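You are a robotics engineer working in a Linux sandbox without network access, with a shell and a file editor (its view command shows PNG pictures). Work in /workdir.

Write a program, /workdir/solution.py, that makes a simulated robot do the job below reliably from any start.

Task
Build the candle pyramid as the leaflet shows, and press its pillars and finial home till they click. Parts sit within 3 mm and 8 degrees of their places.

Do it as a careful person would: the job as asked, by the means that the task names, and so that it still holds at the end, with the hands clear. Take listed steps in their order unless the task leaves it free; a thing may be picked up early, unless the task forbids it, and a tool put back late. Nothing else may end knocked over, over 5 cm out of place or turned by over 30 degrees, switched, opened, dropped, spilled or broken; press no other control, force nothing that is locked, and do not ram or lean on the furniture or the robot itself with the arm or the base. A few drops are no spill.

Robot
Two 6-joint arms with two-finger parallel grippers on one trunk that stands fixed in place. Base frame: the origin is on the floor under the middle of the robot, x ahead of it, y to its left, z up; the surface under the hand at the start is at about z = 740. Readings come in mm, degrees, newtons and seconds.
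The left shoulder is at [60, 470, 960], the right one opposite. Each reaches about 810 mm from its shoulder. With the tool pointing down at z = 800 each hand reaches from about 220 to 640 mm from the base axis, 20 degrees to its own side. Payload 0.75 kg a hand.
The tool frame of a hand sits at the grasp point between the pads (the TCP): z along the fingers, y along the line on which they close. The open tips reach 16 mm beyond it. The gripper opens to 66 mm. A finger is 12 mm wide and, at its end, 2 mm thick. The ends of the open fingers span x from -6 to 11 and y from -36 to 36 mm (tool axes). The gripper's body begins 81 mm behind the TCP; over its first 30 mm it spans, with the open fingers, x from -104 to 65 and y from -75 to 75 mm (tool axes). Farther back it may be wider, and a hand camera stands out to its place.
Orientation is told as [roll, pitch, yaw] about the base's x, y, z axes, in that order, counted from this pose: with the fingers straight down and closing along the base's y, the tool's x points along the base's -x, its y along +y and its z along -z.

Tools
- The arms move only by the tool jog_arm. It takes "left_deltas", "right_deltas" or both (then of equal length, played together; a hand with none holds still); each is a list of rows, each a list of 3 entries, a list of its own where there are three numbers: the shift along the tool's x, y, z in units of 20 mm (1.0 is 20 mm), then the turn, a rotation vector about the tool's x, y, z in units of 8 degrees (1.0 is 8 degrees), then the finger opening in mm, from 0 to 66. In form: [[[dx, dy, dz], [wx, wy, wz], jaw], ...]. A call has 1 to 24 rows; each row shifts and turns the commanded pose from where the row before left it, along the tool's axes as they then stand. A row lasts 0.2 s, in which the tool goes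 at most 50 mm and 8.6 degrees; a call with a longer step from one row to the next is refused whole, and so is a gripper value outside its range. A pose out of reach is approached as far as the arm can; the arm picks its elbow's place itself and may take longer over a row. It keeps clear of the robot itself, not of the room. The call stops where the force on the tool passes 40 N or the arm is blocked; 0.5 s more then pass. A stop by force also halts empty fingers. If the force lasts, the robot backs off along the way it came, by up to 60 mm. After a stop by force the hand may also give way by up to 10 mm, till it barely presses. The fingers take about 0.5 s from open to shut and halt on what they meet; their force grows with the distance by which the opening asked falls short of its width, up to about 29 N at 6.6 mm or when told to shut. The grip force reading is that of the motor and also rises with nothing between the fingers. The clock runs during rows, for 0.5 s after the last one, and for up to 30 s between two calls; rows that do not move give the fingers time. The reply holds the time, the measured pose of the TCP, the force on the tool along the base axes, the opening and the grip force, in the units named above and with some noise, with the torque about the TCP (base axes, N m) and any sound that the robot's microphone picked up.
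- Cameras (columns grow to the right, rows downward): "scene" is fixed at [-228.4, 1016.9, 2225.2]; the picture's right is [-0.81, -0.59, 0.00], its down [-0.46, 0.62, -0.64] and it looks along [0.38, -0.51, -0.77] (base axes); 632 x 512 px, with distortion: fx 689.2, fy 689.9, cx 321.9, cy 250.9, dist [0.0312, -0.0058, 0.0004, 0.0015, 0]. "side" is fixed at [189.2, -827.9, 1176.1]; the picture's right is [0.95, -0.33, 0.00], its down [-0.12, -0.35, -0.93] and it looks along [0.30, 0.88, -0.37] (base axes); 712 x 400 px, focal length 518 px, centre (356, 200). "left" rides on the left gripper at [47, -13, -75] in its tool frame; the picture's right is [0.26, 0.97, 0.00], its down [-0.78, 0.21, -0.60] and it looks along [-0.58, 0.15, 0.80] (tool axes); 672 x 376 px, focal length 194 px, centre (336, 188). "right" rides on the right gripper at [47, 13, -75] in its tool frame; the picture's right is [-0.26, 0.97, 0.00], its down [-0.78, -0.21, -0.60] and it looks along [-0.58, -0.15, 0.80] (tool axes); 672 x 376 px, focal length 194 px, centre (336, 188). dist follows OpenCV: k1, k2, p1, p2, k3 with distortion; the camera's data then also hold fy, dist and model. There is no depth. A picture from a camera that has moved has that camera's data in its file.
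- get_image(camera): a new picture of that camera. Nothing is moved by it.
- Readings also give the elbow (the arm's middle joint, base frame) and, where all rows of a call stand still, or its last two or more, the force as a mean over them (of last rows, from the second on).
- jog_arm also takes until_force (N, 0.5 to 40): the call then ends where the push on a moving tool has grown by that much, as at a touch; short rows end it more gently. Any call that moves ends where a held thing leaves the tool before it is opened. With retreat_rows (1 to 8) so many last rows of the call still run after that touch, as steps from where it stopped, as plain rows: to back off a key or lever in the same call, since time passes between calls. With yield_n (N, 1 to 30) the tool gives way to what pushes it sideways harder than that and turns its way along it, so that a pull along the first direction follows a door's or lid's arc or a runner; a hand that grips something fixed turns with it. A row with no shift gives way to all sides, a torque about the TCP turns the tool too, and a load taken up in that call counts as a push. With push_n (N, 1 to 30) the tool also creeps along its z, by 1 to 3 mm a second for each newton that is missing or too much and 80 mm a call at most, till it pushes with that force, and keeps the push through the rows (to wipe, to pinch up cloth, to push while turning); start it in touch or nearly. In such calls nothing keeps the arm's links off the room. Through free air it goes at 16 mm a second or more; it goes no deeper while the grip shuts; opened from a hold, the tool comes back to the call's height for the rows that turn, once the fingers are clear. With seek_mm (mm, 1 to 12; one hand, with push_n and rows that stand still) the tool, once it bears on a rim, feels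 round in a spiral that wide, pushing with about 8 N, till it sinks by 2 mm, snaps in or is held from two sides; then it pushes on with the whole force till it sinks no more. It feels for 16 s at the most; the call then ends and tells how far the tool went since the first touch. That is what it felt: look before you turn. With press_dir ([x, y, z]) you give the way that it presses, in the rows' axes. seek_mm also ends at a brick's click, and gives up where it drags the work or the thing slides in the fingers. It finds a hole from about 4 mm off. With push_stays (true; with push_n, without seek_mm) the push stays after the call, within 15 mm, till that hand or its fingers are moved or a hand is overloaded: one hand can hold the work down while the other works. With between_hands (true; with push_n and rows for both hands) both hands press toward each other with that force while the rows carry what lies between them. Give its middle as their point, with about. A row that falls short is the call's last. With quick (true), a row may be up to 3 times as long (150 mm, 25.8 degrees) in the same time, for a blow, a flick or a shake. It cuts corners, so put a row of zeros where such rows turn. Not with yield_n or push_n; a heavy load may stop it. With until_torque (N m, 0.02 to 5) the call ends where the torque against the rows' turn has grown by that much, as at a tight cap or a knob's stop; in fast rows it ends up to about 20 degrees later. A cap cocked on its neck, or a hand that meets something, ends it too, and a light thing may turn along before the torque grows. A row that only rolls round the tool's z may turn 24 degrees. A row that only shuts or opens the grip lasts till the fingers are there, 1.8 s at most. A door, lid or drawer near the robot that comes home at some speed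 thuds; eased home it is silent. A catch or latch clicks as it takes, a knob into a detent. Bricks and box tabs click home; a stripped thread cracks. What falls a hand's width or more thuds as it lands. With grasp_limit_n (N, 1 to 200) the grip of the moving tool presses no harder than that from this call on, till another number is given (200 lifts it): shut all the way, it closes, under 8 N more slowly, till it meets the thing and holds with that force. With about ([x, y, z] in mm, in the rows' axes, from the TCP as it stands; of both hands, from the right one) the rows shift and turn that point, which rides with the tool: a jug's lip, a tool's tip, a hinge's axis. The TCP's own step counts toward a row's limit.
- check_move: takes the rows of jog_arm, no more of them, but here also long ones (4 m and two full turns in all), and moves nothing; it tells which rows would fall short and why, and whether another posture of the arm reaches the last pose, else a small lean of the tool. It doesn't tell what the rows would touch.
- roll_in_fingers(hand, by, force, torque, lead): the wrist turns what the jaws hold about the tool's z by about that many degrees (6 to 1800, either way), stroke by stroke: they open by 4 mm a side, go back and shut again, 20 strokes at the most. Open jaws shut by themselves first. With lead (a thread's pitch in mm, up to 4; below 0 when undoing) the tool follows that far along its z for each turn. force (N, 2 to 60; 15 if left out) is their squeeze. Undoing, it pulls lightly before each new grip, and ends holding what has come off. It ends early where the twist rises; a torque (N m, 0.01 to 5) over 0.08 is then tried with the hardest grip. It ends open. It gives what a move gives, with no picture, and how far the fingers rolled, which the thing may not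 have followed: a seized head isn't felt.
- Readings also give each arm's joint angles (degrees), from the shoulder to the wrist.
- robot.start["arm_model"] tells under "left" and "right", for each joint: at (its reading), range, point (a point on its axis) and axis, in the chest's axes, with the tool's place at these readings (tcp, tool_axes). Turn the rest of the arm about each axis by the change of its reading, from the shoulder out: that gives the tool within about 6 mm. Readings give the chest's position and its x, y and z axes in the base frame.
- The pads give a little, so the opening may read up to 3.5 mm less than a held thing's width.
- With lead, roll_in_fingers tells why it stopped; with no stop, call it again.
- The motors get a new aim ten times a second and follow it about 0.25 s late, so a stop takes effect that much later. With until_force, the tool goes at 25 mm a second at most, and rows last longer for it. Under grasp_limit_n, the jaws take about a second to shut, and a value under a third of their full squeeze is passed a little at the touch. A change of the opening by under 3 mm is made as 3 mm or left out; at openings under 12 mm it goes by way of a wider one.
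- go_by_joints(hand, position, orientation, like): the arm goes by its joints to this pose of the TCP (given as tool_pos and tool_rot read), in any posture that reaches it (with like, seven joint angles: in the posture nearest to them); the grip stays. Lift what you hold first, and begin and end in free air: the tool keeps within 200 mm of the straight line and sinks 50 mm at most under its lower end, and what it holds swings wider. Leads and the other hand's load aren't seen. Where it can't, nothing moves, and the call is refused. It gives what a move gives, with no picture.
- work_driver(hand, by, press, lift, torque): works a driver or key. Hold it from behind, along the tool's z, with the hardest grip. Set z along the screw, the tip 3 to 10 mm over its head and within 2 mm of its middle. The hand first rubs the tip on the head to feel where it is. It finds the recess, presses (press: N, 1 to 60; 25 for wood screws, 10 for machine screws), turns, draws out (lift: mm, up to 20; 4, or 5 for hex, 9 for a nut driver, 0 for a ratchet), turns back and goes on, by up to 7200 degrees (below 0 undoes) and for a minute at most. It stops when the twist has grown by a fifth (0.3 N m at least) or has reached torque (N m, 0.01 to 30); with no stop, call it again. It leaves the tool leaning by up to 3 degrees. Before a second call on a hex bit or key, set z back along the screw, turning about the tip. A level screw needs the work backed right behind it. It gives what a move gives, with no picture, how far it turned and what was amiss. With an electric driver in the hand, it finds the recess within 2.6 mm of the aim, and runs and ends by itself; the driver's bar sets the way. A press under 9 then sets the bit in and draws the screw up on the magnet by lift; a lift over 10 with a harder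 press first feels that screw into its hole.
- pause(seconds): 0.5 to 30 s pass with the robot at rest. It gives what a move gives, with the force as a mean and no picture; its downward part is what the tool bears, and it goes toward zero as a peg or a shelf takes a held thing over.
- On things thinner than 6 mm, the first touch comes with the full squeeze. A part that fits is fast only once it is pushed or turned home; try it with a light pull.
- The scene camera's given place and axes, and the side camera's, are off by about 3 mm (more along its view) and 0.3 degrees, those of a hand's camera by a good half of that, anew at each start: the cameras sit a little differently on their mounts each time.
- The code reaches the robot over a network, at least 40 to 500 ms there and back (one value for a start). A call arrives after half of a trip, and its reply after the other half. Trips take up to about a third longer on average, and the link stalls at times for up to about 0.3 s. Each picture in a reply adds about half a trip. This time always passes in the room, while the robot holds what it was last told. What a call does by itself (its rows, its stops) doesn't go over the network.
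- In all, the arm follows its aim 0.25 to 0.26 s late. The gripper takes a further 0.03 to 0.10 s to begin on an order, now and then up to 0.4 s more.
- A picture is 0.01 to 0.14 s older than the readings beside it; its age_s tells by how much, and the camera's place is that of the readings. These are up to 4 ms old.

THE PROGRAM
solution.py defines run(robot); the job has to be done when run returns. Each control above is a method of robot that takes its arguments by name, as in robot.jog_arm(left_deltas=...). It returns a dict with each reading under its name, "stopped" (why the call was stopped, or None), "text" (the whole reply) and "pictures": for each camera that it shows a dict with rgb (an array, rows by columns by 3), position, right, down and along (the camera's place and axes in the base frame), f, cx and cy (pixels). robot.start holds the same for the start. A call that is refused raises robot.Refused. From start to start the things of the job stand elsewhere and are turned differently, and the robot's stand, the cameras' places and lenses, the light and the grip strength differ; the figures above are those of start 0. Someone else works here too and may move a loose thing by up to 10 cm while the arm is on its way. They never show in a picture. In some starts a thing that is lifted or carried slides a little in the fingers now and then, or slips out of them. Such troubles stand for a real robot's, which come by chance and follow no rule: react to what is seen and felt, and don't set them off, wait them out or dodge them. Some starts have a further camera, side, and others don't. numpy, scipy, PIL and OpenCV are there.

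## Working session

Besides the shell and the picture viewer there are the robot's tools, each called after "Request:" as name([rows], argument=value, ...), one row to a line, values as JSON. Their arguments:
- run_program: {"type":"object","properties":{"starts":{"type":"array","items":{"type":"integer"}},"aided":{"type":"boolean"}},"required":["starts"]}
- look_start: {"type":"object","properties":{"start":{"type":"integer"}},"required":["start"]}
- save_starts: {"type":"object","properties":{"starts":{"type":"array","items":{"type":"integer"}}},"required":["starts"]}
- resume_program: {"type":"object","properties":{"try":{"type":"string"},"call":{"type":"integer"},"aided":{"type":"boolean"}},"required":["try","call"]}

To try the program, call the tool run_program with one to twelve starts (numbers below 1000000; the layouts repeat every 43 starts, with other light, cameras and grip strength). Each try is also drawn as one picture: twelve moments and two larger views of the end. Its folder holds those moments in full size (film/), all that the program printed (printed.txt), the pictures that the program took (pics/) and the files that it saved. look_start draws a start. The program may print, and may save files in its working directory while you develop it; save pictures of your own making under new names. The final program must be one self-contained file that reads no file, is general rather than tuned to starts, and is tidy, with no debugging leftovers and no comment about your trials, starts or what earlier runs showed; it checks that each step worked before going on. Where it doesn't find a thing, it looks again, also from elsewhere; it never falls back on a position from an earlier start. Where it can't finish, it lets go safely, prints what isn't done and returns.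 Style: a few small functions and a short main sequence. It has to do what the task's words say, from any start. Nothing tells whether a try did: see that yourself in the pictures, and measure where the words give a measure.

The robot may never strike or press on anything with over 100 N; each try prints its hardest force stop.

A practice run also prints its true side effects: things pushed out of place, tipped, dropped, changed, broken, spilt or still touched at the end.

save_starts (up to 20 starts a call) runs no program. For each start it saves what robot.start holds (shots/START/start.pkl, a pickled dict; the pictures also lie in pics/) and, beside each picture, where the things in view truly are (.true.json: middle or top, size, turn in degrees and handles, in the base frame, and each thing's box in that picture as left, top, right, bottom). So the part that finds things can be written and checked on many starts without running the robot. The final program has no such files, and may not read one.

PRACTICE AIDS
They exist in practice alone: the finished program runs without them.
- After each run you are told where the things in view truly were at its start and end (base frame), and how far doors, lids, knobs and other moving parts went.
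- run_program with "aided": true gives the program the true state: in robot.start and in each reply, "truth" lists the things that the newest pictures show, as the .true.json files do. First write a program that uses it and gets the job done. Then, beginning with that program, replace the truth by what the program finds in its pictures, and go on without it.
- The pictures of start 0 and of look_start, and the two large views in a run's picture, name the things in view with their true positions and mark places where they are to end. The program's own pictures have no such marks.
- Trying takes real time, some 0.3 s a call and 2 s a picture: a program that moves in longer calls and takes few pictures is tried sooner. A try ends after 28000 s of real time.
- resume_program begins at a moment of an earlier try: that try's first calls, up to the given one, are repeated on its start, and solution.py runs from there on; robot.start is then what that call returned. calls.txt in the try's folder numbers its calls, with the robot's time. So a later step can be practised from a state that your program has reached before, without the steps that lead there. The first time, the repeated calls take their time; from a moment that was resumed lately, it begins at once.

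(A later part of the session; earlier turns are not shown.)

```bash
cd /workdir && cat src/p9_skills.py
```

```text
# ---------------------------------------------------------------- picking and placing

IN_HAND = (0.8, 0.3, 0.8, 1.2, 2.5, 1.2)
SLIP = (4, 0.4, 6, 3, 12, 3)
EMPTY = 1.5
PECKS = [(0, 0), (0, 0), (1, 0), (-1, 0), (0, 1), (0, -1), (2, 0), (-2, 0)]
PRESS_FORCES = (8, 14, 20, 25, 30, 34)


def close_in(shop, plan, part):
    """Bring the open fingers round a part under the camera's eye."""
    arm, grip = plan.arm, plan.grip
    shop.travel(arm, exits(part.T @ grip.T)[0], grip.opening)
    for distance in (16, 0):
        view = shop.look(arm)
        log("  near", part.kind, view.scores.get(part), step_between(arm.tool.T, part.T @ grip.T))  #dev
        if not shop.track(view, part):
            raise Trouble("it isn't where it was", part if shop.track(view, part.lineage()[-1]) else part.lineage()[-1])
        arm.slide(part.T @ grip.T @ shift(0, 0, -distance))
    if np.linalg.norm(step_between(arm.tool.T, part.T @ grip.T)[:3]) > 2:
        arm.slide(part.T @ grip.T)
    log("  close", step_between(np.eye(4), inverse(arm.tool.T) @ part.T @ grip.T))  #dev
    arm.grip = grip


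def shut(arm):
    """Shut the fingers, and check that they have met what they should."""
    arm.set_opening(0)
    log("  width", arm.width, arm.grip.width)  #dev
    if arm.width < EMPTY or abs(arm.width + 1 - arm.grip.width) > 3.5 * arm.grip.play:
        raise Trouble("the grip missed")


def back_off(arm):
    """Open the fingers and draw them back."""
    arm.set_opening(arm.grip.opening)
    arm.held = arm.grip = None
    arm.slide(exits(arm.tool.T)[0])


def pick(shop, plan, part):
    """Grip a part and lift it."""
    arm, grip = plan.arm, plan.grip
    close_in(shop, plan, part)
    shut(arm)
    pads = arm.tool.T @ grip.pads
    aside = (inverse(pads) @ part.T @ grip.T @ grip.pads)[1, 3]
    lift = max(LIFT, ENTRY[part.kind] + 10) if shop.one("base") in part.lineage()[1:] else LIFT
    T = shift(*-aside * pads[:3, 1]) @ part.T @ grip.T @ inverse(grip.held)
    shop.settle(part, arm.tool, T, np.multiply(IN_HAND, grip.play), pads)
    arm.held, part.seat = part, None
    arm.slide(shift(0, 0, 20 if part.kind == "base" else lift) @ arm.tool.T, 90, free=False)
    watch(shop, arm)


def watch(shop, arm, target=None):
    """Look at the held part and at what it is going onto; follow it if it has slid in the fingers."""
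    part, pads = arm.held, arm.tool.T @ arm.grip.pads
    shop.belief.loosen(part, np.multiply(IN_HAND, 0.2), pads)
    before = part.local  #dev
    view = shop.look(arm)
    if arm.width < EMPTY:
        raise Trouble("it slipped out of the fingers")
    if not shop.confirm(view, part, SLIP, pads) and not find_in_hand(shop, view):
        arm.grip = arm.grip.but(rough=True)
        if target:
            raise Trouble("it has shifted in the fingers")
    log("  held", view.scores.get(part), step_between(before @ shift(*part.shape.middle), part.local @ shift(*part.shape.middle)), arm.width, view.scores.get(target))  #dev
    if target and not shop.track(view, target) and not shop.track(view, shop.one("base")):
        raise Trouble("the base isn't where it was", shop.one("base"))


def find_in_hand(shop, view):
    """Find a held part again that has slid or swung far in the fingers."""
    arm, part = view.arm, view.arm.held
    pads = arm.tool.T @ arm.grip.pads
    swings = [turn("y", angle) for angle in (0, 20, -20, 45, -45)] + [turn("x", angle) for angle in (20, -20)]
    for drop, swing in itertools.product((0, 8, 16), swings):
        T = shift(0, 0, -drop) @ pads @ swing @ inverse(pads) @ part.T
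        if shop.try_moved(view, part, inverse(part.T) @ T, SLIP, pads):
            return True
    return False


def carry(shop, arm, places, target):
    """Bring the held part over the place that suits the hold best; returns its index and the part's turn there."""
    part = arm.held
    entry = ENTRY[part.kind] if target else 0
    visits = Visits(arm, arm.grip.but(T=inverse(part.local)), part, equal_poses(part, places), entry + HOVER)
    end = visits.best(shop.obstacles(part))[1]
    if end is None:
        return None
    k = min(range(len(places)), key=lambda k: np.linalg.norm(places[k][:3, 3] - end[:3, 3]))
    log("  carry", k, arm.joints_for(end @ inverse(part.local)).round())  #dev
    shop.travel(arm, end @ shift(0, 0, entry + HOVER) @ inverse(part.local))
    watch(shop, arm, target)
    return k, inverse(places[k]) @ end


def thread(shop, arm, target, place, mouth):
    """Get the held part into the mouth of a hole that lies this high over its place, in light pecks."""
    part = arm.held

    def move(height, aside, speed=80, free=True):
        arm.slide(shift(*aside) @ place() @ shift(0, 0, mouth + height) @ inverse(part.local), speed, free)

    def miss(aside):
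        return apply(inverse(place()), part.T[:3, 3] - aside) - UP * mouth
    for ahead, across in PECKS:
        sight = unit((part.T[:3, 3] - arm.camera.T[:3, 3]) * [1, 1, 0])
        aside = ahead * sight + across * np.cross(UP, sight)
        for tries, height in enumerate((7, 3, 2.6, 2.3, 2, 2, 2)):
            move(height, aside, free=height + mouth > ENTRY[part.kind])
            if tries < 2:
                watch(shop, arm, target)
            log("  hover", miss(aside), step_between(place(), part.T)[3:])  #dev
            if tries and np.linalg.norm(miss(aside)[:2]) < 0.45 + 0.1 * tries and miss(aside)[2] < 4.5:
                break
        move(-7, aside, 40, free=False)
        log("  peck", (ahead, across), miss(0), arm.force)  #dev
        if miss(0)[2] < -3.5:
            return
    raise Trouble("it doesn't go in")


def lower(arm, place):
    """Lower the held part till it bears lightly."""
    height = apply(inverse(place), arm.held.T[:3, 3])[2]
    arm.slide(shift(*place[:3, 2] * -(height + 4)) @ arm.tool.T, 40, free=False)
    log("  down", step_between(place, arm.held.T), arm.force)  #dev


def let_go(shop, arm, parent):
    """Leave the held part where it is; returns whether it is then seen there."""
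    part = arm.held
    if part.kind in SUPPORTS:
        shop.settle(part, None, laid_flat(part.T), np.multiply(FLAT, 0.3))
    else:
        shop.settle(part, parent, part.T, (0.7, 0.7, 1, 2, 2, 2))
    arm.held = None
    unsettle(shop, parent)
    back_off(arm)
    view = shop.look(arm)
    seen = shop.track(view, part)
    log("  left", view.scores.get(part), seen)  #dev
    return seen


def unsettle(shop, body):
    """Allow for a body, and what carries it, having been moved a little by a touch."""
    for link in body.lineage() if body else []:
        shop.belief.loosen(link, (0.5, 0.5, 0, 0, 0, 0.5) if link.kind == "base" else (0.2, 0.2, 0.1, 0.4, 0.4, 3))


def holder(shop, part):
    return next((arm for arm in shop.arms if arm.held is part), None)


def set_down(shop, part, places):
    """Take a part to one of some places on the table."""
    if not holder(shop, part):
        plan = plan_transfer(shop.arms, part, places, shop.obstacles(part))
        if not plan.arm:
            raise Trouble("no grip would do")
        pick(shop, plan, part)
    arm = holder(shop, part)
    chosen = carry(shop, arm, places, None)
    if not chosen:
        raise Trouble("there is no place to put it down")
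    place = places[chosen[0]] @ chosen[1]
    arm.slide(shift(0, 0, 6) @ place @ inverse(part.local), 80)
    arm.slide(shift(0, 0, -3) @ place @ inverse(part.local), 40, free=False)
    if not let_go(shop, arm, None):
        raise Trouble("it didn't stay where it was put", part)


def resting_places(shop, part):
    """Poses in which a part could be put down, well clear of the other things."""
    xy = np.mgrid[300:620:20, -480:481:20].reshape(2, -1).T
    others = np.vstack([apply(body.T, body.shape.skin(8)[0]) for body in shop.bodies if body is not part])
    room = cKDTree(others[others[:, 2] > BOARD_Z + 1, :2]).query(xy)[0] - part.shape.radius
    ways = 0.9 * part.shape.radius * (np.array(list(np.ndindex(3, 3))) - 1)
    floors = [floor_heights(shop.bodies, xy + way) for way in ways]
    room[(np.ptp(floors, axis=0) > 0) | (floors[4] > BOARD_Z) | ~shop.on_table(xy, part.shape.radius + 15)] = -1
    worth = np.minimum(room, 50) + np.minimum(np.linalg.norm(xy - shop.one("base").T[:2, 3], axis=1), 260) / 3
    worth -= np.linalg.norm(xy - part.middle[:2], axis=1) / 15 + np.abs(xy[:, 0] - 420) / 10
    places = []
    for _ in range(3):
        k = np.where(room > 4, worth, -np.inf).argmax()
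        places += [shift(*xy[k], floors[4][k]) @ T for T in resting_poses(part.kind, 45) if room[k] > 4]
        room[np.linalg.norm(xy - xy[k], axis=1) < 90] = -1
    return [T for T in places if (T[2, 2] < 0.99 or part.kind in ("turntable", "hub", "yoke"))
            and (T[2, 1] < 0 or part.kind != "vane")]


def lay_handier(shop, part, seats):
    """Lay a part down so that it can better be taken to a seat; returns whether there was such a way."""
    obstacles, places = shop.obstacles(part), resting_places(shop, part)
    costs = np.array([plan_transfer(shop.arms, Body(part.kind, T), seats, obstacles).cost for T in places])
    handy = [T for T, cost in zip(places, costs) if cost < min(costs.min() + 1.5, AWKWARD)]
    for options in (handy, places) if handy else ():
        plan = plan_transfer(shop.arms, part, options, obstacles, GRIPS[part.kind] + ROUGH_GRIPS.get(part.kind, []))
        log("  handier", len(options), "of", len(places), costs.min().round(1), round(plan.cost, 2), plan.arm and plan.grip.width)  #dev
        if plan.cost < (AWKWARD + 2 if options is handy else np.inf):
            pick(shop, plan, part)
            set_down(shop, part, options)
            return True
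    return False


# ---------------------------------------------------------------- the pyramid

AWKWARD, TRIES = 7.0, 8
SEAT = 15.8
SEATS = {
    "turntable": ("base", [shift(0, 0, SEAT)]),
    "fir": ("turntable", [shift(0, 0, PLATE) @ FIGURE_SOCKETS[0]]),
    "toadstool": ("turntable", [shift(0, 0, PLATE) @ FIGURE_SOCKETS[1]]),
    "snowman": ("turntable", [shift(0, 0, PLATE) @ FIGURE_SOCKETS[2]]),
    "candle": ("base", [shift(*at, SEAT) for at in CUPS]),
    "pillar": ("base", [shift(*at, SEAT) for at in PILLAR_SOCKETS]),
    "yoke": ("base", [shift(0, 0, SEAT + 114)]),
    "spindle": ("turntable", [shift(0, 0, PLATE)]),
    "hub": ("spindle", [shift(0, 0, 121.7)]),
    "vane": ("hub", [shift(0, 0, 19) @ slot for slot in SLOTS]),
    "finial": ("hub", [shift(0, 0, 19)]),
}


def seat_pose(shop, kind, k):
    """Where a part of this kind belongs, as the things that hold it now stand."""
    parent, seats = SEATS[kind]
    T = shop.one(parent).T @ seats[k]
    if kind == "yoke":
        a, b = (apply(pillar.T, UP * 114) for pillar in sorted(shop.all("pillar"), key=lambda pillar: pillar.seat))
        return shift(*(a + b) / 2) @ turn("z", bearing(a - b))
    if kind == "spindle":
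        axis = apply(shop.one("yoke").T, UP * 5) - T[:3, 3]
        return pose(T[:3, 3], Rotation.align_vectors([axis], [T[:3, 2]])[0].as_matrix() @ T[:3, :3])
    return T


def free_seats(shop, kind):
    return [k for k in range(len(SEATS[kind][1])) if all(part.seat != k for part in shop.all(kind))]


def sits(shop, part, k):
    """Whether a part is where it belongs."""
    x, y, z = apply(inverse(seat_pose(shop, part.kind, k)), part.T[:3, 3])
    tilt = angle_between(seat_pose(shop, part.kind, k)[:3, 2], part.T[:3, 2])
    log("SITS", part.kind, np.array([x, y, z, tilt]))  #dev
    return math.hypot(x, y) < 2.5 and z < (5 if part.kind in PRESS_GRIPS else 2.5) and tilt < 6.5


def best_plan(shop, parts):
    """The part that is best taken to a free seat next, and the plan for it."""
    seats = [seat_pose(shop, parts[0].kind, k) for k in free_seats(shop, parts[0].kind)]
    lying = [part for part in parts if part.T[2, 2] < 0.9]
    plans = [(part, plan_transfer(shop.arms, part, seats, shop.obstacles(part))) for part in lying or parts]
    return min(plans, key=lambda option: option[1].cost)


def turn_rotor(shop, parts):
    """Turn the rotor so that one of these vanes can be put in; returns whether there was such a way."""
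    hub = shop.one("hub")
    vanes = [vane for vane in shop.all("vane") if vane.seat is not None]
    for angle in (30, -30, 60, -60, 90, -90, 120, -120) if vanes else ():
        with turned_by(hub, angle):
            if best_plan(shop, parts)[1].cost > AWKWARD:
                continue
        step = float(np.clip(angle, -60, 60))
        spin = hub.T @ turn("z", step) @ inverse(hub.T)
        plans = [(vane, plan_transfer(shop.arms, vane, [spin @ vane.T], shop.obstacles(*vanes), ROOT_GRIPS))
                 for vane in vanes]
        vane, plan = min(plans, key=lambda option: option[1].cost)
        log("  rotor", angle, plan.cost)  #dev
        if plan.arm:
            close_in(shop, plan, vane)
            arm = plan.arm
            arm.set_opening(plan.grip.width + 4)
            arc = [hub.T @ turn("z", share * step) @ vane.local @ plan.grip.T for share in np.linspace(0, 1, 9)[1:]]
            arm.follow([arm.joints_for(T) for T in arc], 40, free=False)
            hub.local = hub.local @ turn("z", step)
            shop.belief.loosen(hub, (0.3, 0.3, 0.1, 0.5, 0.5, 6))
            back_off(arm)
            shop.track(shop.look(arm), hub)
            return True
    return False


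@contextlib.contextmanager
def turned_by(body, angle):
    before = body.local
    body.local = before @ turn("z", angle)
    try:
        yield
    finally:
        body.local = before


def take_next(shop, parts):
    """Pick up one of these like parts, or else make one handier to take."""
    kind = parts[0].kind
    part, plan = best_plan(shop, parts)
    log("PLAN", kind, plan.arm and plan.arm.side, round(plan.cost, 2), *([(plan.grip.T @ plan.grip.pads)[:3, 3], plan.grip.T[:3, 2], plan.arm.joints_for(part.T @ plan.grip.T).round()] if plan.arm else []))  #dev
    if plan.cost > AWKWARD:
        if kind == "vane" and turn_rotor(shop, parts):
            return
        if lay_handier(shop, part, [seat_pose(shop, kind, k) for k in free_seats(shop, kind)]):
            return
    if not plan.arm:
        raise Trouble("no grip would do")
    pick(shop, plan, part)


def put_in(shop, arm):
    """Put the held part into a free seat, or else lay it down."""
    part = arm.held
    target, free = shop.one(SEATS[part.kind][0]), free_seats(shop, part.kind)
    chosen = not arm.grip.rough and carry(shop, arm, [seat_pose(shop, part.kind, k) for k in free], target)
    if not chosen:
        return set_down(shop, part, resting_places(shop, part))
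    k, spin, clicks = free[chosen[0]], chosen[1], arm.clicks

    def place():
        return seat_pose(shop, part.kind, k) @ spin
    for mouth in (ENTRY["spindle"], 19.5) if part.kind == "spindle" else (ENTRY[part.kind],):
        thread(shop, arm, target, place, mouth)
    lower(arm, place())
    part.clicked = arm.clicks > clicks
    watch(shop, arm, target)
    if not let_go(shop, arm, target):
        raise Trouble("it didn't stay in its place", part)
    if not sits(shop, part, k):
        raise Trouble("it doesn't sit right")
    part.seat = k


def fit_part(shop, parts):
    """Put one of these like parts into its place, unless it is there already."""
    if not any(arm.held for arm in shop.arms):
        for part, k in itertools.product(parts, free_seats(shop, parts[0].kind)):
            if shop.one("base") in part.lineage() and sits(shop, part, k):
                part.seat = k
                return
        take_next(shop, parts)
    for arm in shop.arms:
        if arm.held:
            put_in(shop, arm)


def press_home(shop, part):
    """Press a pillar or the finial down till it clicks."""
    plan = plan_transfer(shop.arms, part, [part.T], shop.obstacles(part), PRESS_GRIPS[part.kind])
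    log("PRESS", part.kind, plan.arm and plan.arm.side, round(plan.cost, 2), *([plan.grip.T[:3, 2], plan.arm.joints_for(part.T @ plan.grip.T).round()] if plan.arm else []))  #dev
    if not plan.arm:
        raise Trouble("no grip would do")
    arm, clicks = plan.arm, plan.arm.clicks
    close_in(shop, plan, part)
    shut(arm)
    try:
        arm.push_down(PRESS_FORCES, 9)
    finally:
        part.clicked = arm.clicks > clicks
        shop.belief.loosen(part, (0.4, 0.4, 2, 1, 1, 0))
        unsettle(shop, part.parent)
    back_off(arm)
    shop.track(shop.look(arm), part)
    sits(shop, part, part.seat)  #dev
    if not part.clicked:
        raise Trouble("it didn't click")


def base_spot(shop):
    """A place for the base that both arms reach well, and that is clear of the other things."""
    xy = np.mgrid[330:600:6, -120:140:6].reshape(2, -1).T
    xy = xy[shop.on_table(xy, 102)]
    cost = sum((np.maximum(np.linalg.norm(xy - SHOULDERS[side][:2], axis=1) - easy, 0) / 50) ** 2
               for side, easy in (("left", 520), ("right", 560)))
    for body in shop.bodies:
        if body.kind != "base":
            gap = cKDTree(apply(body.T, body.shape.skin(8)[0])[:, :2]).query(xy)[0] - 98
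            cost += np.where(gap < 8, 100, 0 if body.kind in SUPPORTS else np.maximum(60 - gap, 0) / 20)
    return xy[cost.argmin()]


def place_base(shop, base):
    """Stand the base where both arms can build on it."""
    spot = base_spot(shop)
    if holder(shop, base) or np.linalg.norm(base.T[:2, 3] - spot) > 15 or abs(bearing(base.T[:3, 0]) % 180 - 135) > 25:
        set_down(shop, base, [shift(*spot, TABLE_Z) @ turn("z", yaw) for yaw in (-45, -33, -57)])
    base.seat = 0


def next_step(shop):
    """The first step of the leaflet that isn't done: its name, a function and what that works on."""
    base = shop.one("base")
    if base.seat is None and not shop.riders(base):
        return "the base", place_base, base
    for kind in SEATS:
        if kind in DEV.get("skip", ()):  #dev
            continue  #dev
        loose = [part for part in shop.all(kind) if part.seat is None]
        for part in shop.all(kind):
            if kind in PRESS_GRIPS and part.seat is not None and not part.clicked:
                return f"the click of {kind} {len(shop.all(kind)) - len(loose)}", press_home, part
        if loose:
            return f"{kind} {len(shop.all(kind)) - len(loose) + 1}", fit_part, loose
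    return None


def recover(shop, suspect):
    """Get the hands clear after some trouble, and look for what may have got lost."""
    suspects = [suspect] if suspect else []
    for arm in shop.arms:
        with contextlib.suppress(Trouble):
            if arm.held and arm.width < EMPTY:
                suspects.append(arm.held)
                shop.lose(arm.held)
                arm.held = None
            if arm.held:
                arm.slide(shift(0, 0, 25) @ arm.tool.T, 80, free=False)
            elif arm.grip:
                back_off(arm)
    for body in suspects:
        shop.look_again(body)


def build(shop):
    """Work through the leaflet; returns the name of the step that couldn't be done, if any."""
    tries = collections.Counter()
    while step := next_step(shop):
        name, action, subject = step
        tries[name] += 1
        dev_step(shop, name)  #dev
        if tries[name] > TRIES or not shop.find_missing():
            return name
        try:
            action(shop, subject)
        except Trouble as trouble:
            log("TROUBLE", name, trouble)  #dev
            recover(shop, trouble.suspect)
    return None


def inspect(shop):
    """Look at the pyramid from all round; returns the parts that aren't seen in their places."""
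    parts = [body for body in shop.things if body.kind in SEATS and body.seat is not None]
    shares = collections.defaultdict(list)
    for view in shop.look_at(shop.one("base").T[:3, 3] + UP * 110, 210, shop.arms):
        shop.track(view, shop.one("hub"))
        for part, (count, share) in matches(view, shop.bodies + view.arm.fingers, parts).items():
            shares[part] += [share] if count >= SEEN else []
    log("INSPECT", [(part.kind, np.round(shares[part], 2)) for part in parts])  #dev
    return [part for part in parts if max(shares[part], default=1) < BORNE_OUT or not sits(shop, part, part.seat)]


def mend(shop):
    """Put back small parts that have come out of place; returns what is still amiss, if anything."""
    amiss = inspect(shop)
    if amiss and all(part.kind in ("fir", "toadstool", "snowman", "candle", "vane") for part in amiss):
        for part in amiss:
            part.seat = None
            shop.look_again(part)
        if undone := build(shop):
            return undone
        amiss = inspect(shop)
    return ", ".join(f"the seat of a {part.kind}" for part in amiss)


def clear_hands(shop):
    """Lay down what is still held, and take the hands away."""
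    for arm in shop.arms:
        with contextlib.suppress(Trouble):
            if arm.held:
                set_down(shop, arm.held, resting_places(shop, arm.held))
        with contextlib.suppress(Trouble):
            if arm.grip:
                back_off(arm)
        with contextlib.suppress(Trouble):
            shop.go(arm, own_side(arm, *PARKED))


def find_things(shop):
    """Survey the table, if need be again from elsewhere; returns whether that worked."""
    for offset in ((0, 0, 0, 0, 0), (-20, 30, 30, 10, 5)):
        with contextlib.suppress(Trouble):
            shop.survey(offset)
            return shop.find_missing()
    return False


def run(robot):
    shop = Workshop(robot)
    undone = build(shop) or mend(shop) if find_things(shop) else "finding all the parts"
    clear_hands(shop)
    print(f"Not done: {undone}, and what comes after." if undone else "The pyramid is built.")
```

```bash
cd /workdir && cat /tmp/mock.py /tmp/t19.py /tmp/ed.py /tmp/sh.py rec.py
```

```text
from t14 import *
class Mock:
    """kinematic robot: follows its command exactly"""
    def __init__(s,shop):
        s.shop=shop;s.cmd={a.side:joint_frames(a.aim)[-1] for a in shop.arms};s.t=0;s.calls=0;s.pushing=False;s.head=0
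    def jog_arm(s,**k):
        a=[a for a in s.shop.arms if a.side+'_deltas' in k][0];h=a.side
        q=a.q
        for d,w,o in k[h+'_deltas']:
            assert np.linalg.norm(d)<=2.5 and np.linalg.norm(w)*8<=8.6,(d,w)
            s.cmd[h]=s.cmd[h]@nudged(np.eye(4),np.r_[np.array(d)*20,np.array(w)*8]);s.t+=.2
            u=joint_solution(s.cmd[h]);mid,half=friction_band(u-friction_band(u)[0]);q=np.clip(q,u-mid-half,u-mid+half)
        s.t+=.8;s.calls+=1
        if s.pushing: q=a.q
        if a.held and a.held.kind in SEATS and s.down: q=a.joints_for(shift(0,0,4)@a.pose_at(q))
        T=shift(*SHOULDERS[h])@joint_frames(q)[-1]
        return {h+'_tool_pos':T[:3,3],h+'_tool_rot':Rotation.from_matrix(T[:3,:3]*[-1,1,-1]).as_euler('xyz',degrees=True),h+'_width':o if o else a.grip.width-1,h+'_contact_force':[0,0,0],'stopped':None,'text':'heard: snap' if s.pushing else ''}
    down=False
class V: scores={}
def mockshop(s):
    shop=pickle.load(open(f'/tmp/shop{s}.pkl','rb'));M=Mock(shop)
    for a in shop.arms:
        a.robot=M;a.astray=False;a.assume(a.joints_for(own_side(a,*SURVEY[-1])));a.trim*=0;a.aim=a.q+a.lead(a.q,0);M.cmd[a.side]=joint_frames(a.aim)[-1]
    def look(arm): M.t+=.7;return V()
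    shop.look=look
    return shop,M
_push=Arm.push_down
def pd(a,*x): a.robot.pushing=True;_push(a,*x);a.robot.pushing=False
Arm.push_down=pd
_lower=lib.lower
def lw(a,p): a.robot.down=True;_lower(a,p);a.robot.down=False
lib.G['lower']=lw
_lg=lib.let_go
def lg2(shop,arm,parent):
    part=arm.held;r=_lg(shop,arm,parent)
    if parent is None and part.kind!='base': part.local=shift(0,0,3)@part.local
    return r
lib.G['let_go']=lg2
def scatter(shop,seed,n):
    """new random poses for the finial, hub and n loose vanes"""
    rng=np.random.default_rng(seed);board=shop.one('left board');V_=shop.all('vane')
    for v,st in zip(V_,VANE_STANDS): shop.settle(v,board,board.T@st,(1,.5,.3,2,2,2))
    loose=[V_[i] for i in rng.choice(6,n,replace=False)]+[shop.one('finial')]
    for b in loose: shop.lose(b)
    for b in loose:
        ob=Obstacles([x for x in shop.bodies if x.kind!='left board'])
        while 1:
            P=[T for T in resting_poses(b.kind) if T[2,2]<.9];xy=apply(board.T,[rng.uniform(-215,90),rng.uniform(-130,150),0])[:2]
            T=shift(*xy,floor_heights(shop.bodies,xy[None])[0])@P[rng.integers(len(P))]
            if ob.distance(b.shape,T)>3 and shop.on_table(xy[None],25)[0] and Obstacles([board]).distance(b.shape,shift(0,0,1)@T)>0: break
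        shop.settle(b,None,T,(1,1,1,2,2,2))
if __name__=='__main__':
    keep=sys.argv[2].split(',')
    def lg(*a):
        if a[0].strip() in keep: print('%.1f'%(time.time()-t0),*a)
    lib.G['log']=lg
    for s in eval(sys.argv[1]):
        shop,M=mockshop(s%100)
        if s>=100: scatter(shop,s,s//100%5)
        t0=time.time();r=build(shop);print('==',s,r,'cpu %.0f sim %.0f calls %d'%(time.time()-t0,M.t,M.calls),shop.one('base').T[:2,3],flush=True)
from mock import *
keep=sys.argv[2].split(',')
def lg(*a):
    if a[0].strip() in keep: print('%.1f'%(time.time()-t0),*a)
lib.G["log"]=lg;lib.G["TRIES"]=3
for s in eval(sys.argv[1]):
    shop,M=mockshop(s%100)
    if s>=100: scatter(shop,s,s//100%5)
    t0=time.time();r=build(shop);print('==',s,r,'cpu %.0f sim %.0f calls %d'%(time.time()-t0,M.t,M.calls),shop.one('base').T[:2,3],flush=True)
def sub(p,*pairs):
    p='/workdir/src/'+p;s=open(p).read()
    for a,b in pairs:
        assert s.count(a)==1,(p,a,s.count(a))
        s=s.replace(a,b)
    open(p,'w').write(s)
def between(p,a,b,new):
    p='/workdir/src/'+p;s=open(p).read();i=s.index(a);j=s.index(b,i) if b else len(s)
    open(p,'w').write(s[:i]+new+s[j:])
import sys;sys.path.insert(0,'/workdir')
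from vt import *
from rec import records
import pickle,time,lib
@functools.cache
def looks(run):
    out={};pic=None
    for r in records(run):
        if r['name']=='get_image': pic=list(r['reply']['pictures'].values())[0]
        if r['name']=='note' and r['what']=='look':
            v=View(pic,r['gain']);v.T=r['T'];v.note=r;v.bodies=[Body(k,T) for k,T,_,_ in r['bodies']];v.sc=[s for _,_,s,_ in r['bodies']];out[r['n']]=v
    return out
def draw(v,k=2,box=None,gamma=.7,label=''):
    want=[i for i,s in enumerate(v.sc) if s is not None];E=Edges(v,v.bodies,want)
    tr=soft_match(*E.evidence(v),np.zeros(len(E.uv)),.8)[1]
    im=overlay(v,E,k,box,np.clip(tr*1.5,0,1),gamma);cv2.putText(im,label,(5,20),0,.7,(0,255,255),2);return im
def show(items,k=1.6,box=(40,376,100,572),n=2,name='a'):
    cv2.imwrite(f'/workdir/v/{name}.png',grid([draw(looks(run)[c],k,box,label=f'{run[-7:]} {c}') for run,c in items],n))
if __name__=='__main__':
    run=sys.argv[1];show([(f'{run}_start{s}',c) for s,c in eval(sys.argv[2])],*eval(sys.argv[3]) if len(sys.argv)>3 else ())
import pickle,time,os,sys
class Rec:
    """records every call to log.pk"""
    def __init__(s,robot):
        s.robot=robot;s.start=robot.start;s.Refused=robot.Refused;s.f=open('log.pk','wb');s.n=0;s.t=robot.start.get('t',0);s.t0=time.time();s.put(dict(name='start',reply=dict(robot.start)))
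        s.out=open('out.txt','w')
    def put(s,x): pickle.dump(x,s.f);s.f.flush()
    def pr(s,*a): print('[%d %.0f %.0f]'%(s.n,s.t,time.time()-s.t0),*a,file=s.out,flush=True)
    def note(s,**k): s.put(dict(name='note',n=s.n,**k))
    def __getattr__(s,name):
        def call(**k):
            try: r=getattr(s.robot,name)(**k)
            except s.Refused as e:
                s.pr('REFUSED',name,e);s.put(dict(name=name,args=k,refused=str(e)));raise
            s.n+=1;s.t=r.get('t',s.t);s.put(dict(name=name,args=k,reply=dict(r),n=s.n))
            x=[l for l in r['text'].split('\n') if not l.startswith(('left_','right_','chest','t:','left joints','right joints','stops so far'))]
            if name!='get_image' and (x or r['stopped']): s.pr('>>',r['stopped'],*x)
            return r
        return call
def records(run):
    f=open(f'/workdir/runs/{run}/log.pk','rb')
    while 1:
        try: yield pickle.load(f)
        except (EOFError,pickle.UnpicklingError): return
```

```bash
cd /workdir && ls runs | tail -70 | tr '\n' ' '; cat /tmp/t14.py /tmp/t28.py tools.py
```

```text
006_start0 006_start43 006_start86 007_start0 007_start129 007_start172 007_start215 007_start43 007_start86 008_start0 008_start13 008_start24 008_start3 008_start33 008_start8 009_start0 009_start1 009_start11 009_start18 009_start2 009_start21 009_start22 009_start35 009_start37 009_start4 009_start5 009_start7 010_start1 010_start11 010_start18 010_start21 010_start4 010_start5 010_start7 011_start0 011_start129 011_start43 011_start86 012_start10 012_start12 012_start15 012_start19 012_start26 012_start29 012_start3 012_start6 013_start13 013_start14 013_start16 013_start17 013_start20 013_start23 013_start24 013_start25 013_start27 013_start28 013_start8 013_start9 014_start2 014_start30 014_start31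 014_start32 014_start33 014_start34 014_start36 014_start38 014_start39 014_start40 014_start41 014_start42 from t1 import *
import lib
class Replay:
    def __init__(s,run):
        s.start,S=survey_data(run);s.S=list(S);s.first=True
    def jog_arm(s,**k):
        h='left' if 'left_deltas' in k else 'right'
        return s.S[0][1] if s.S[0][0]==h else s.start|dict(stopped=None,text='')
    def get_image(s,camera): return dict(pictures={camera:s.S.pop(0)[2]})
def shop_of(s,run=None):
    shop=Workshop(Replay(run or f'009_start{s}'));shop.survey((0,0,0,0,0));return shop
if __name__=='__main__':
  DEV['quiet']=True
  for s in eval(sys.argv[1]):
    t0=time.time();shop=shop_of(s);o=[]
    for b in shop.bodies:
        if b.parent is None and b.kind in LOOSE_KINDS:
            tr=[x for x in truth(s) if x['name'].endswith(b.kind)];e=min([np.linalg.norm(x['centre'][:2]-b.middle[:2]) for x in tr]+[99])
            o.append('%s e%.0f'%(b.kind[:4],e)+(' %s'%b.T[2,:3].round(2) if b.kind=='vane' else ' t%.0f'%angle_between(b.T[:3,2],UP)))
    print(s,'%.1fs'%(time.time()-t0),[b.kind for b in shop.missing],*o)
    for a in shop.arms:a.robot=None
    pickle.dump(shop,open(f'/tmp/shop{s}.pkl','wb'))
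from t14 import *
import glob
RUNS={int(p.split('start')[1]):p.split('/')[-1] for r in ('009','012','013','014') for p in glob.glob(f'/workdir/runs/{r}_start*') if p.split('/')[-1] not in('009_start0','009_start2')}
if __name__=='__main__':
  DEV['quiet']=True
  for s in eval(sys.argv[1]):
    if s not in RUNS: continue
    t0=time.time()
    try: shop=shop_of(s,RUNS[s])
    except Trouble as e: print(s,e);continue
    o=[]
    for b in shop.bodies:
        if b.parent is None and b.kind in LOOSE_KINDS:
            tr=[x for x in truth(s) if x['name'].endswith(b.kind)];e=min([np.linalg.norm(x['centre'][:2]-b.middle[:2]) for x in tr]+[99]);t=angle_between(b.T[:3,2],UP)
            if b.kind=='vane': o.append('V(%d,%d h%d %s)'%(*b.middle[:2],bearing(b.T[:3,0]),b.T[2,:3].round(1)))
            elif b.kind=='finial': o.append('F(%d,%d h%d t%d)'%(*b.middle[:2],bearing(b.T[:3,2]),t))
            elif e>4 or t>4: o.append('%s e%.0f t%.0f'%(b.kind[:4],e,t))
    print(s,'%.0fs'%(time.time()-t0),[b.kind for b in shop.missing] or '',*o,flush=True)
    for a in shop.arms:a.robot=None
    pickle.dump(shop,open(f'/tmp/shop{s}.pkl','wb'))
import cv2, numpy as np, pickle, json, sys
def load(s): return pickle.load(open(f'/workdir/shots/{s}/start.pkl','rb'))
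def bgr(p): return np.ascontiguousarray(p['rgb'][:,:,::-1])
def up(im,k,inter=cv2.INTER_CUBIC): return cv2.resize(im,None,fx=k,fy=k,interpolation=inter)
def grid(ims,n):
    h=max(i.shape[0] for i in ims); w=max(i.shape[1] for i in ims)
    rows=(len(ims)+n-1)//n
    G=np.zeros((rows*h,n*w,3),np.uint8)
    for k,i in enumerate(ims):
        if i.ndim==2: i=cv2.cvtColor(i,cv2.COLOR_GRAY2BGR)
        G[k//n*h:k//n*h+i.shape[0],k%n*w:k%n*w+i.shape[1]]=i
    return G
def truth(s): return json.load(open(f'/workdir/shots/{s%43}/pics/000_scene.true.json'))['things']
def proj(p,X):
    X=np.asarray(X,float)-p['position'];z=X@p['along'];x=X@p['right']/z;y=X@p['down']/z
    if 'dist' in p:
        k1,k2,p1,p2,k3=p['dist'];r=x*x+y*y;g=1+k1*r+k2*r*r+k3*r**3
        x,y=x*g+2*p1*x*y+p2*(r+2*x*x),y*g+p1*(r+2*y*y)+2*p2*x*y
    return np.stack([p['cx']+p['f']*x,p['cy']+p.get('fy',p['f'])*y],-1)
def ortho(p,o,yaw,z,xr,yr,res):
    c,s=np.cos(np.radians(yaw)),np.sin(np.radians(yaw))
    a,b=np.meshgrid(np.arange(xr[1],xr[0],-res),np.arange(yr[1],yr[0],-res),indexing='ij')
    X=np.stack([o[0]+c*a-s*b,o[1]+s*a+c*b,0*a+z],-1);uv=proj(p,X).astype('f4')
    return cv2.remap(bgr(p),uv[...,0],uv[...,1],cv2.INTER_CUBIC)
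def runlog(run): return pickle.load(open(f'/workdir/runs/{run}/log.pkl','rb'))
def runpics(run): return [e['pic'] for e in runlog(run) if e['kind']=='pic']
def show(P,idx,name='a',k=2.0,box=(90,376,130,542),n=3):
    ims=[]
    for i in idx:
        im=bgr(P[i])
        im=up(im[::-1,::-1][box[0]:box[1],box[2]:box[3]],k) if im.shape[0]==376 else cv2.resize(im,(int((box[3]-box[2])*k),int((box[1]-box[0])*k)))
        cv2.putText(im,str(i),(5,25),0,1,(0,255,255),2);ims.append(im)
    cv2.imwrite(f'/workdir/v/{name}.png',grid(ims,n))
def face(p,c,w,h,res,gamma=1.0):
    """view re-projected with a virtual camera aimed at c, world z up; scale is mm at c"""
    c=np.array(c,float);v=c-p['position'];v/=np.linalg.norm(v);r=np.cross(v,[0,0,1]);r/=np.linalg.norm(r);u=np.cross(r,v)
    a,b=np.meshgrid(np.arange(-w/2,w/2,res),np.arange(h/2,-h/2,-res))
    uv=proj(p,c+a[...,None]*r+b[...,None]*u).astype('f4')
    im=cv2.remap(bgr(p),uv[...,0],uv[...,1],cv2.INTER_CUBIC)
    return (255*(im/255.)**gamma).astype('u1')
```

```bash
cd /workdir/runs && for s in 3 6 10 12 19 26 29; do echo "== $s: $(grep -c . 012_start$s/out.txt) $(grep STEP 012_start$s/out.txt | tail -1) $(tail -2 012_start$s/out.txt | head -1 | cut -c1-150)"; done; awk '/STEP hub/{p=1} p' 012_start12/out.txt | grep -v "None stops so far: [0-9]*$" | cut -c1-190 | head -110
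```

```text
== 3: 417 [326 489 2469] STEP vane 1 numpy.linalg.LinAlgError: SVD did not converge
== 6: 16  [124 209 932]    doubted ('vane', 227, 0.18)
== 10: 17  [124 215 947]    doubted ('finial', 116, 0.17)
== 12: 194 [195 265 1536] STEP yoke 1 [195 265 1536] moved? base (142, 0.33973090811895085) 0.46 -> 0.47 [ 0.01  0.41  0.    0.   -0.    0.04]
== 19: 254 [238 322 1935] STEP vane 1 [238 322 1935] TROUBLE vane 1 no grip would do
== 26: 293 [274 415 2353] STEP hub 1 [282 427 2393] moved? hub (289, 0.7641385406186716) 0.76 -> 0.31 [  0.2    0.03  -0.11  -1.46   0.15 -30.16]
== 29: 704 [583 741 5127] STEP vane 2 [583 741 5127] STEP vane 2
```

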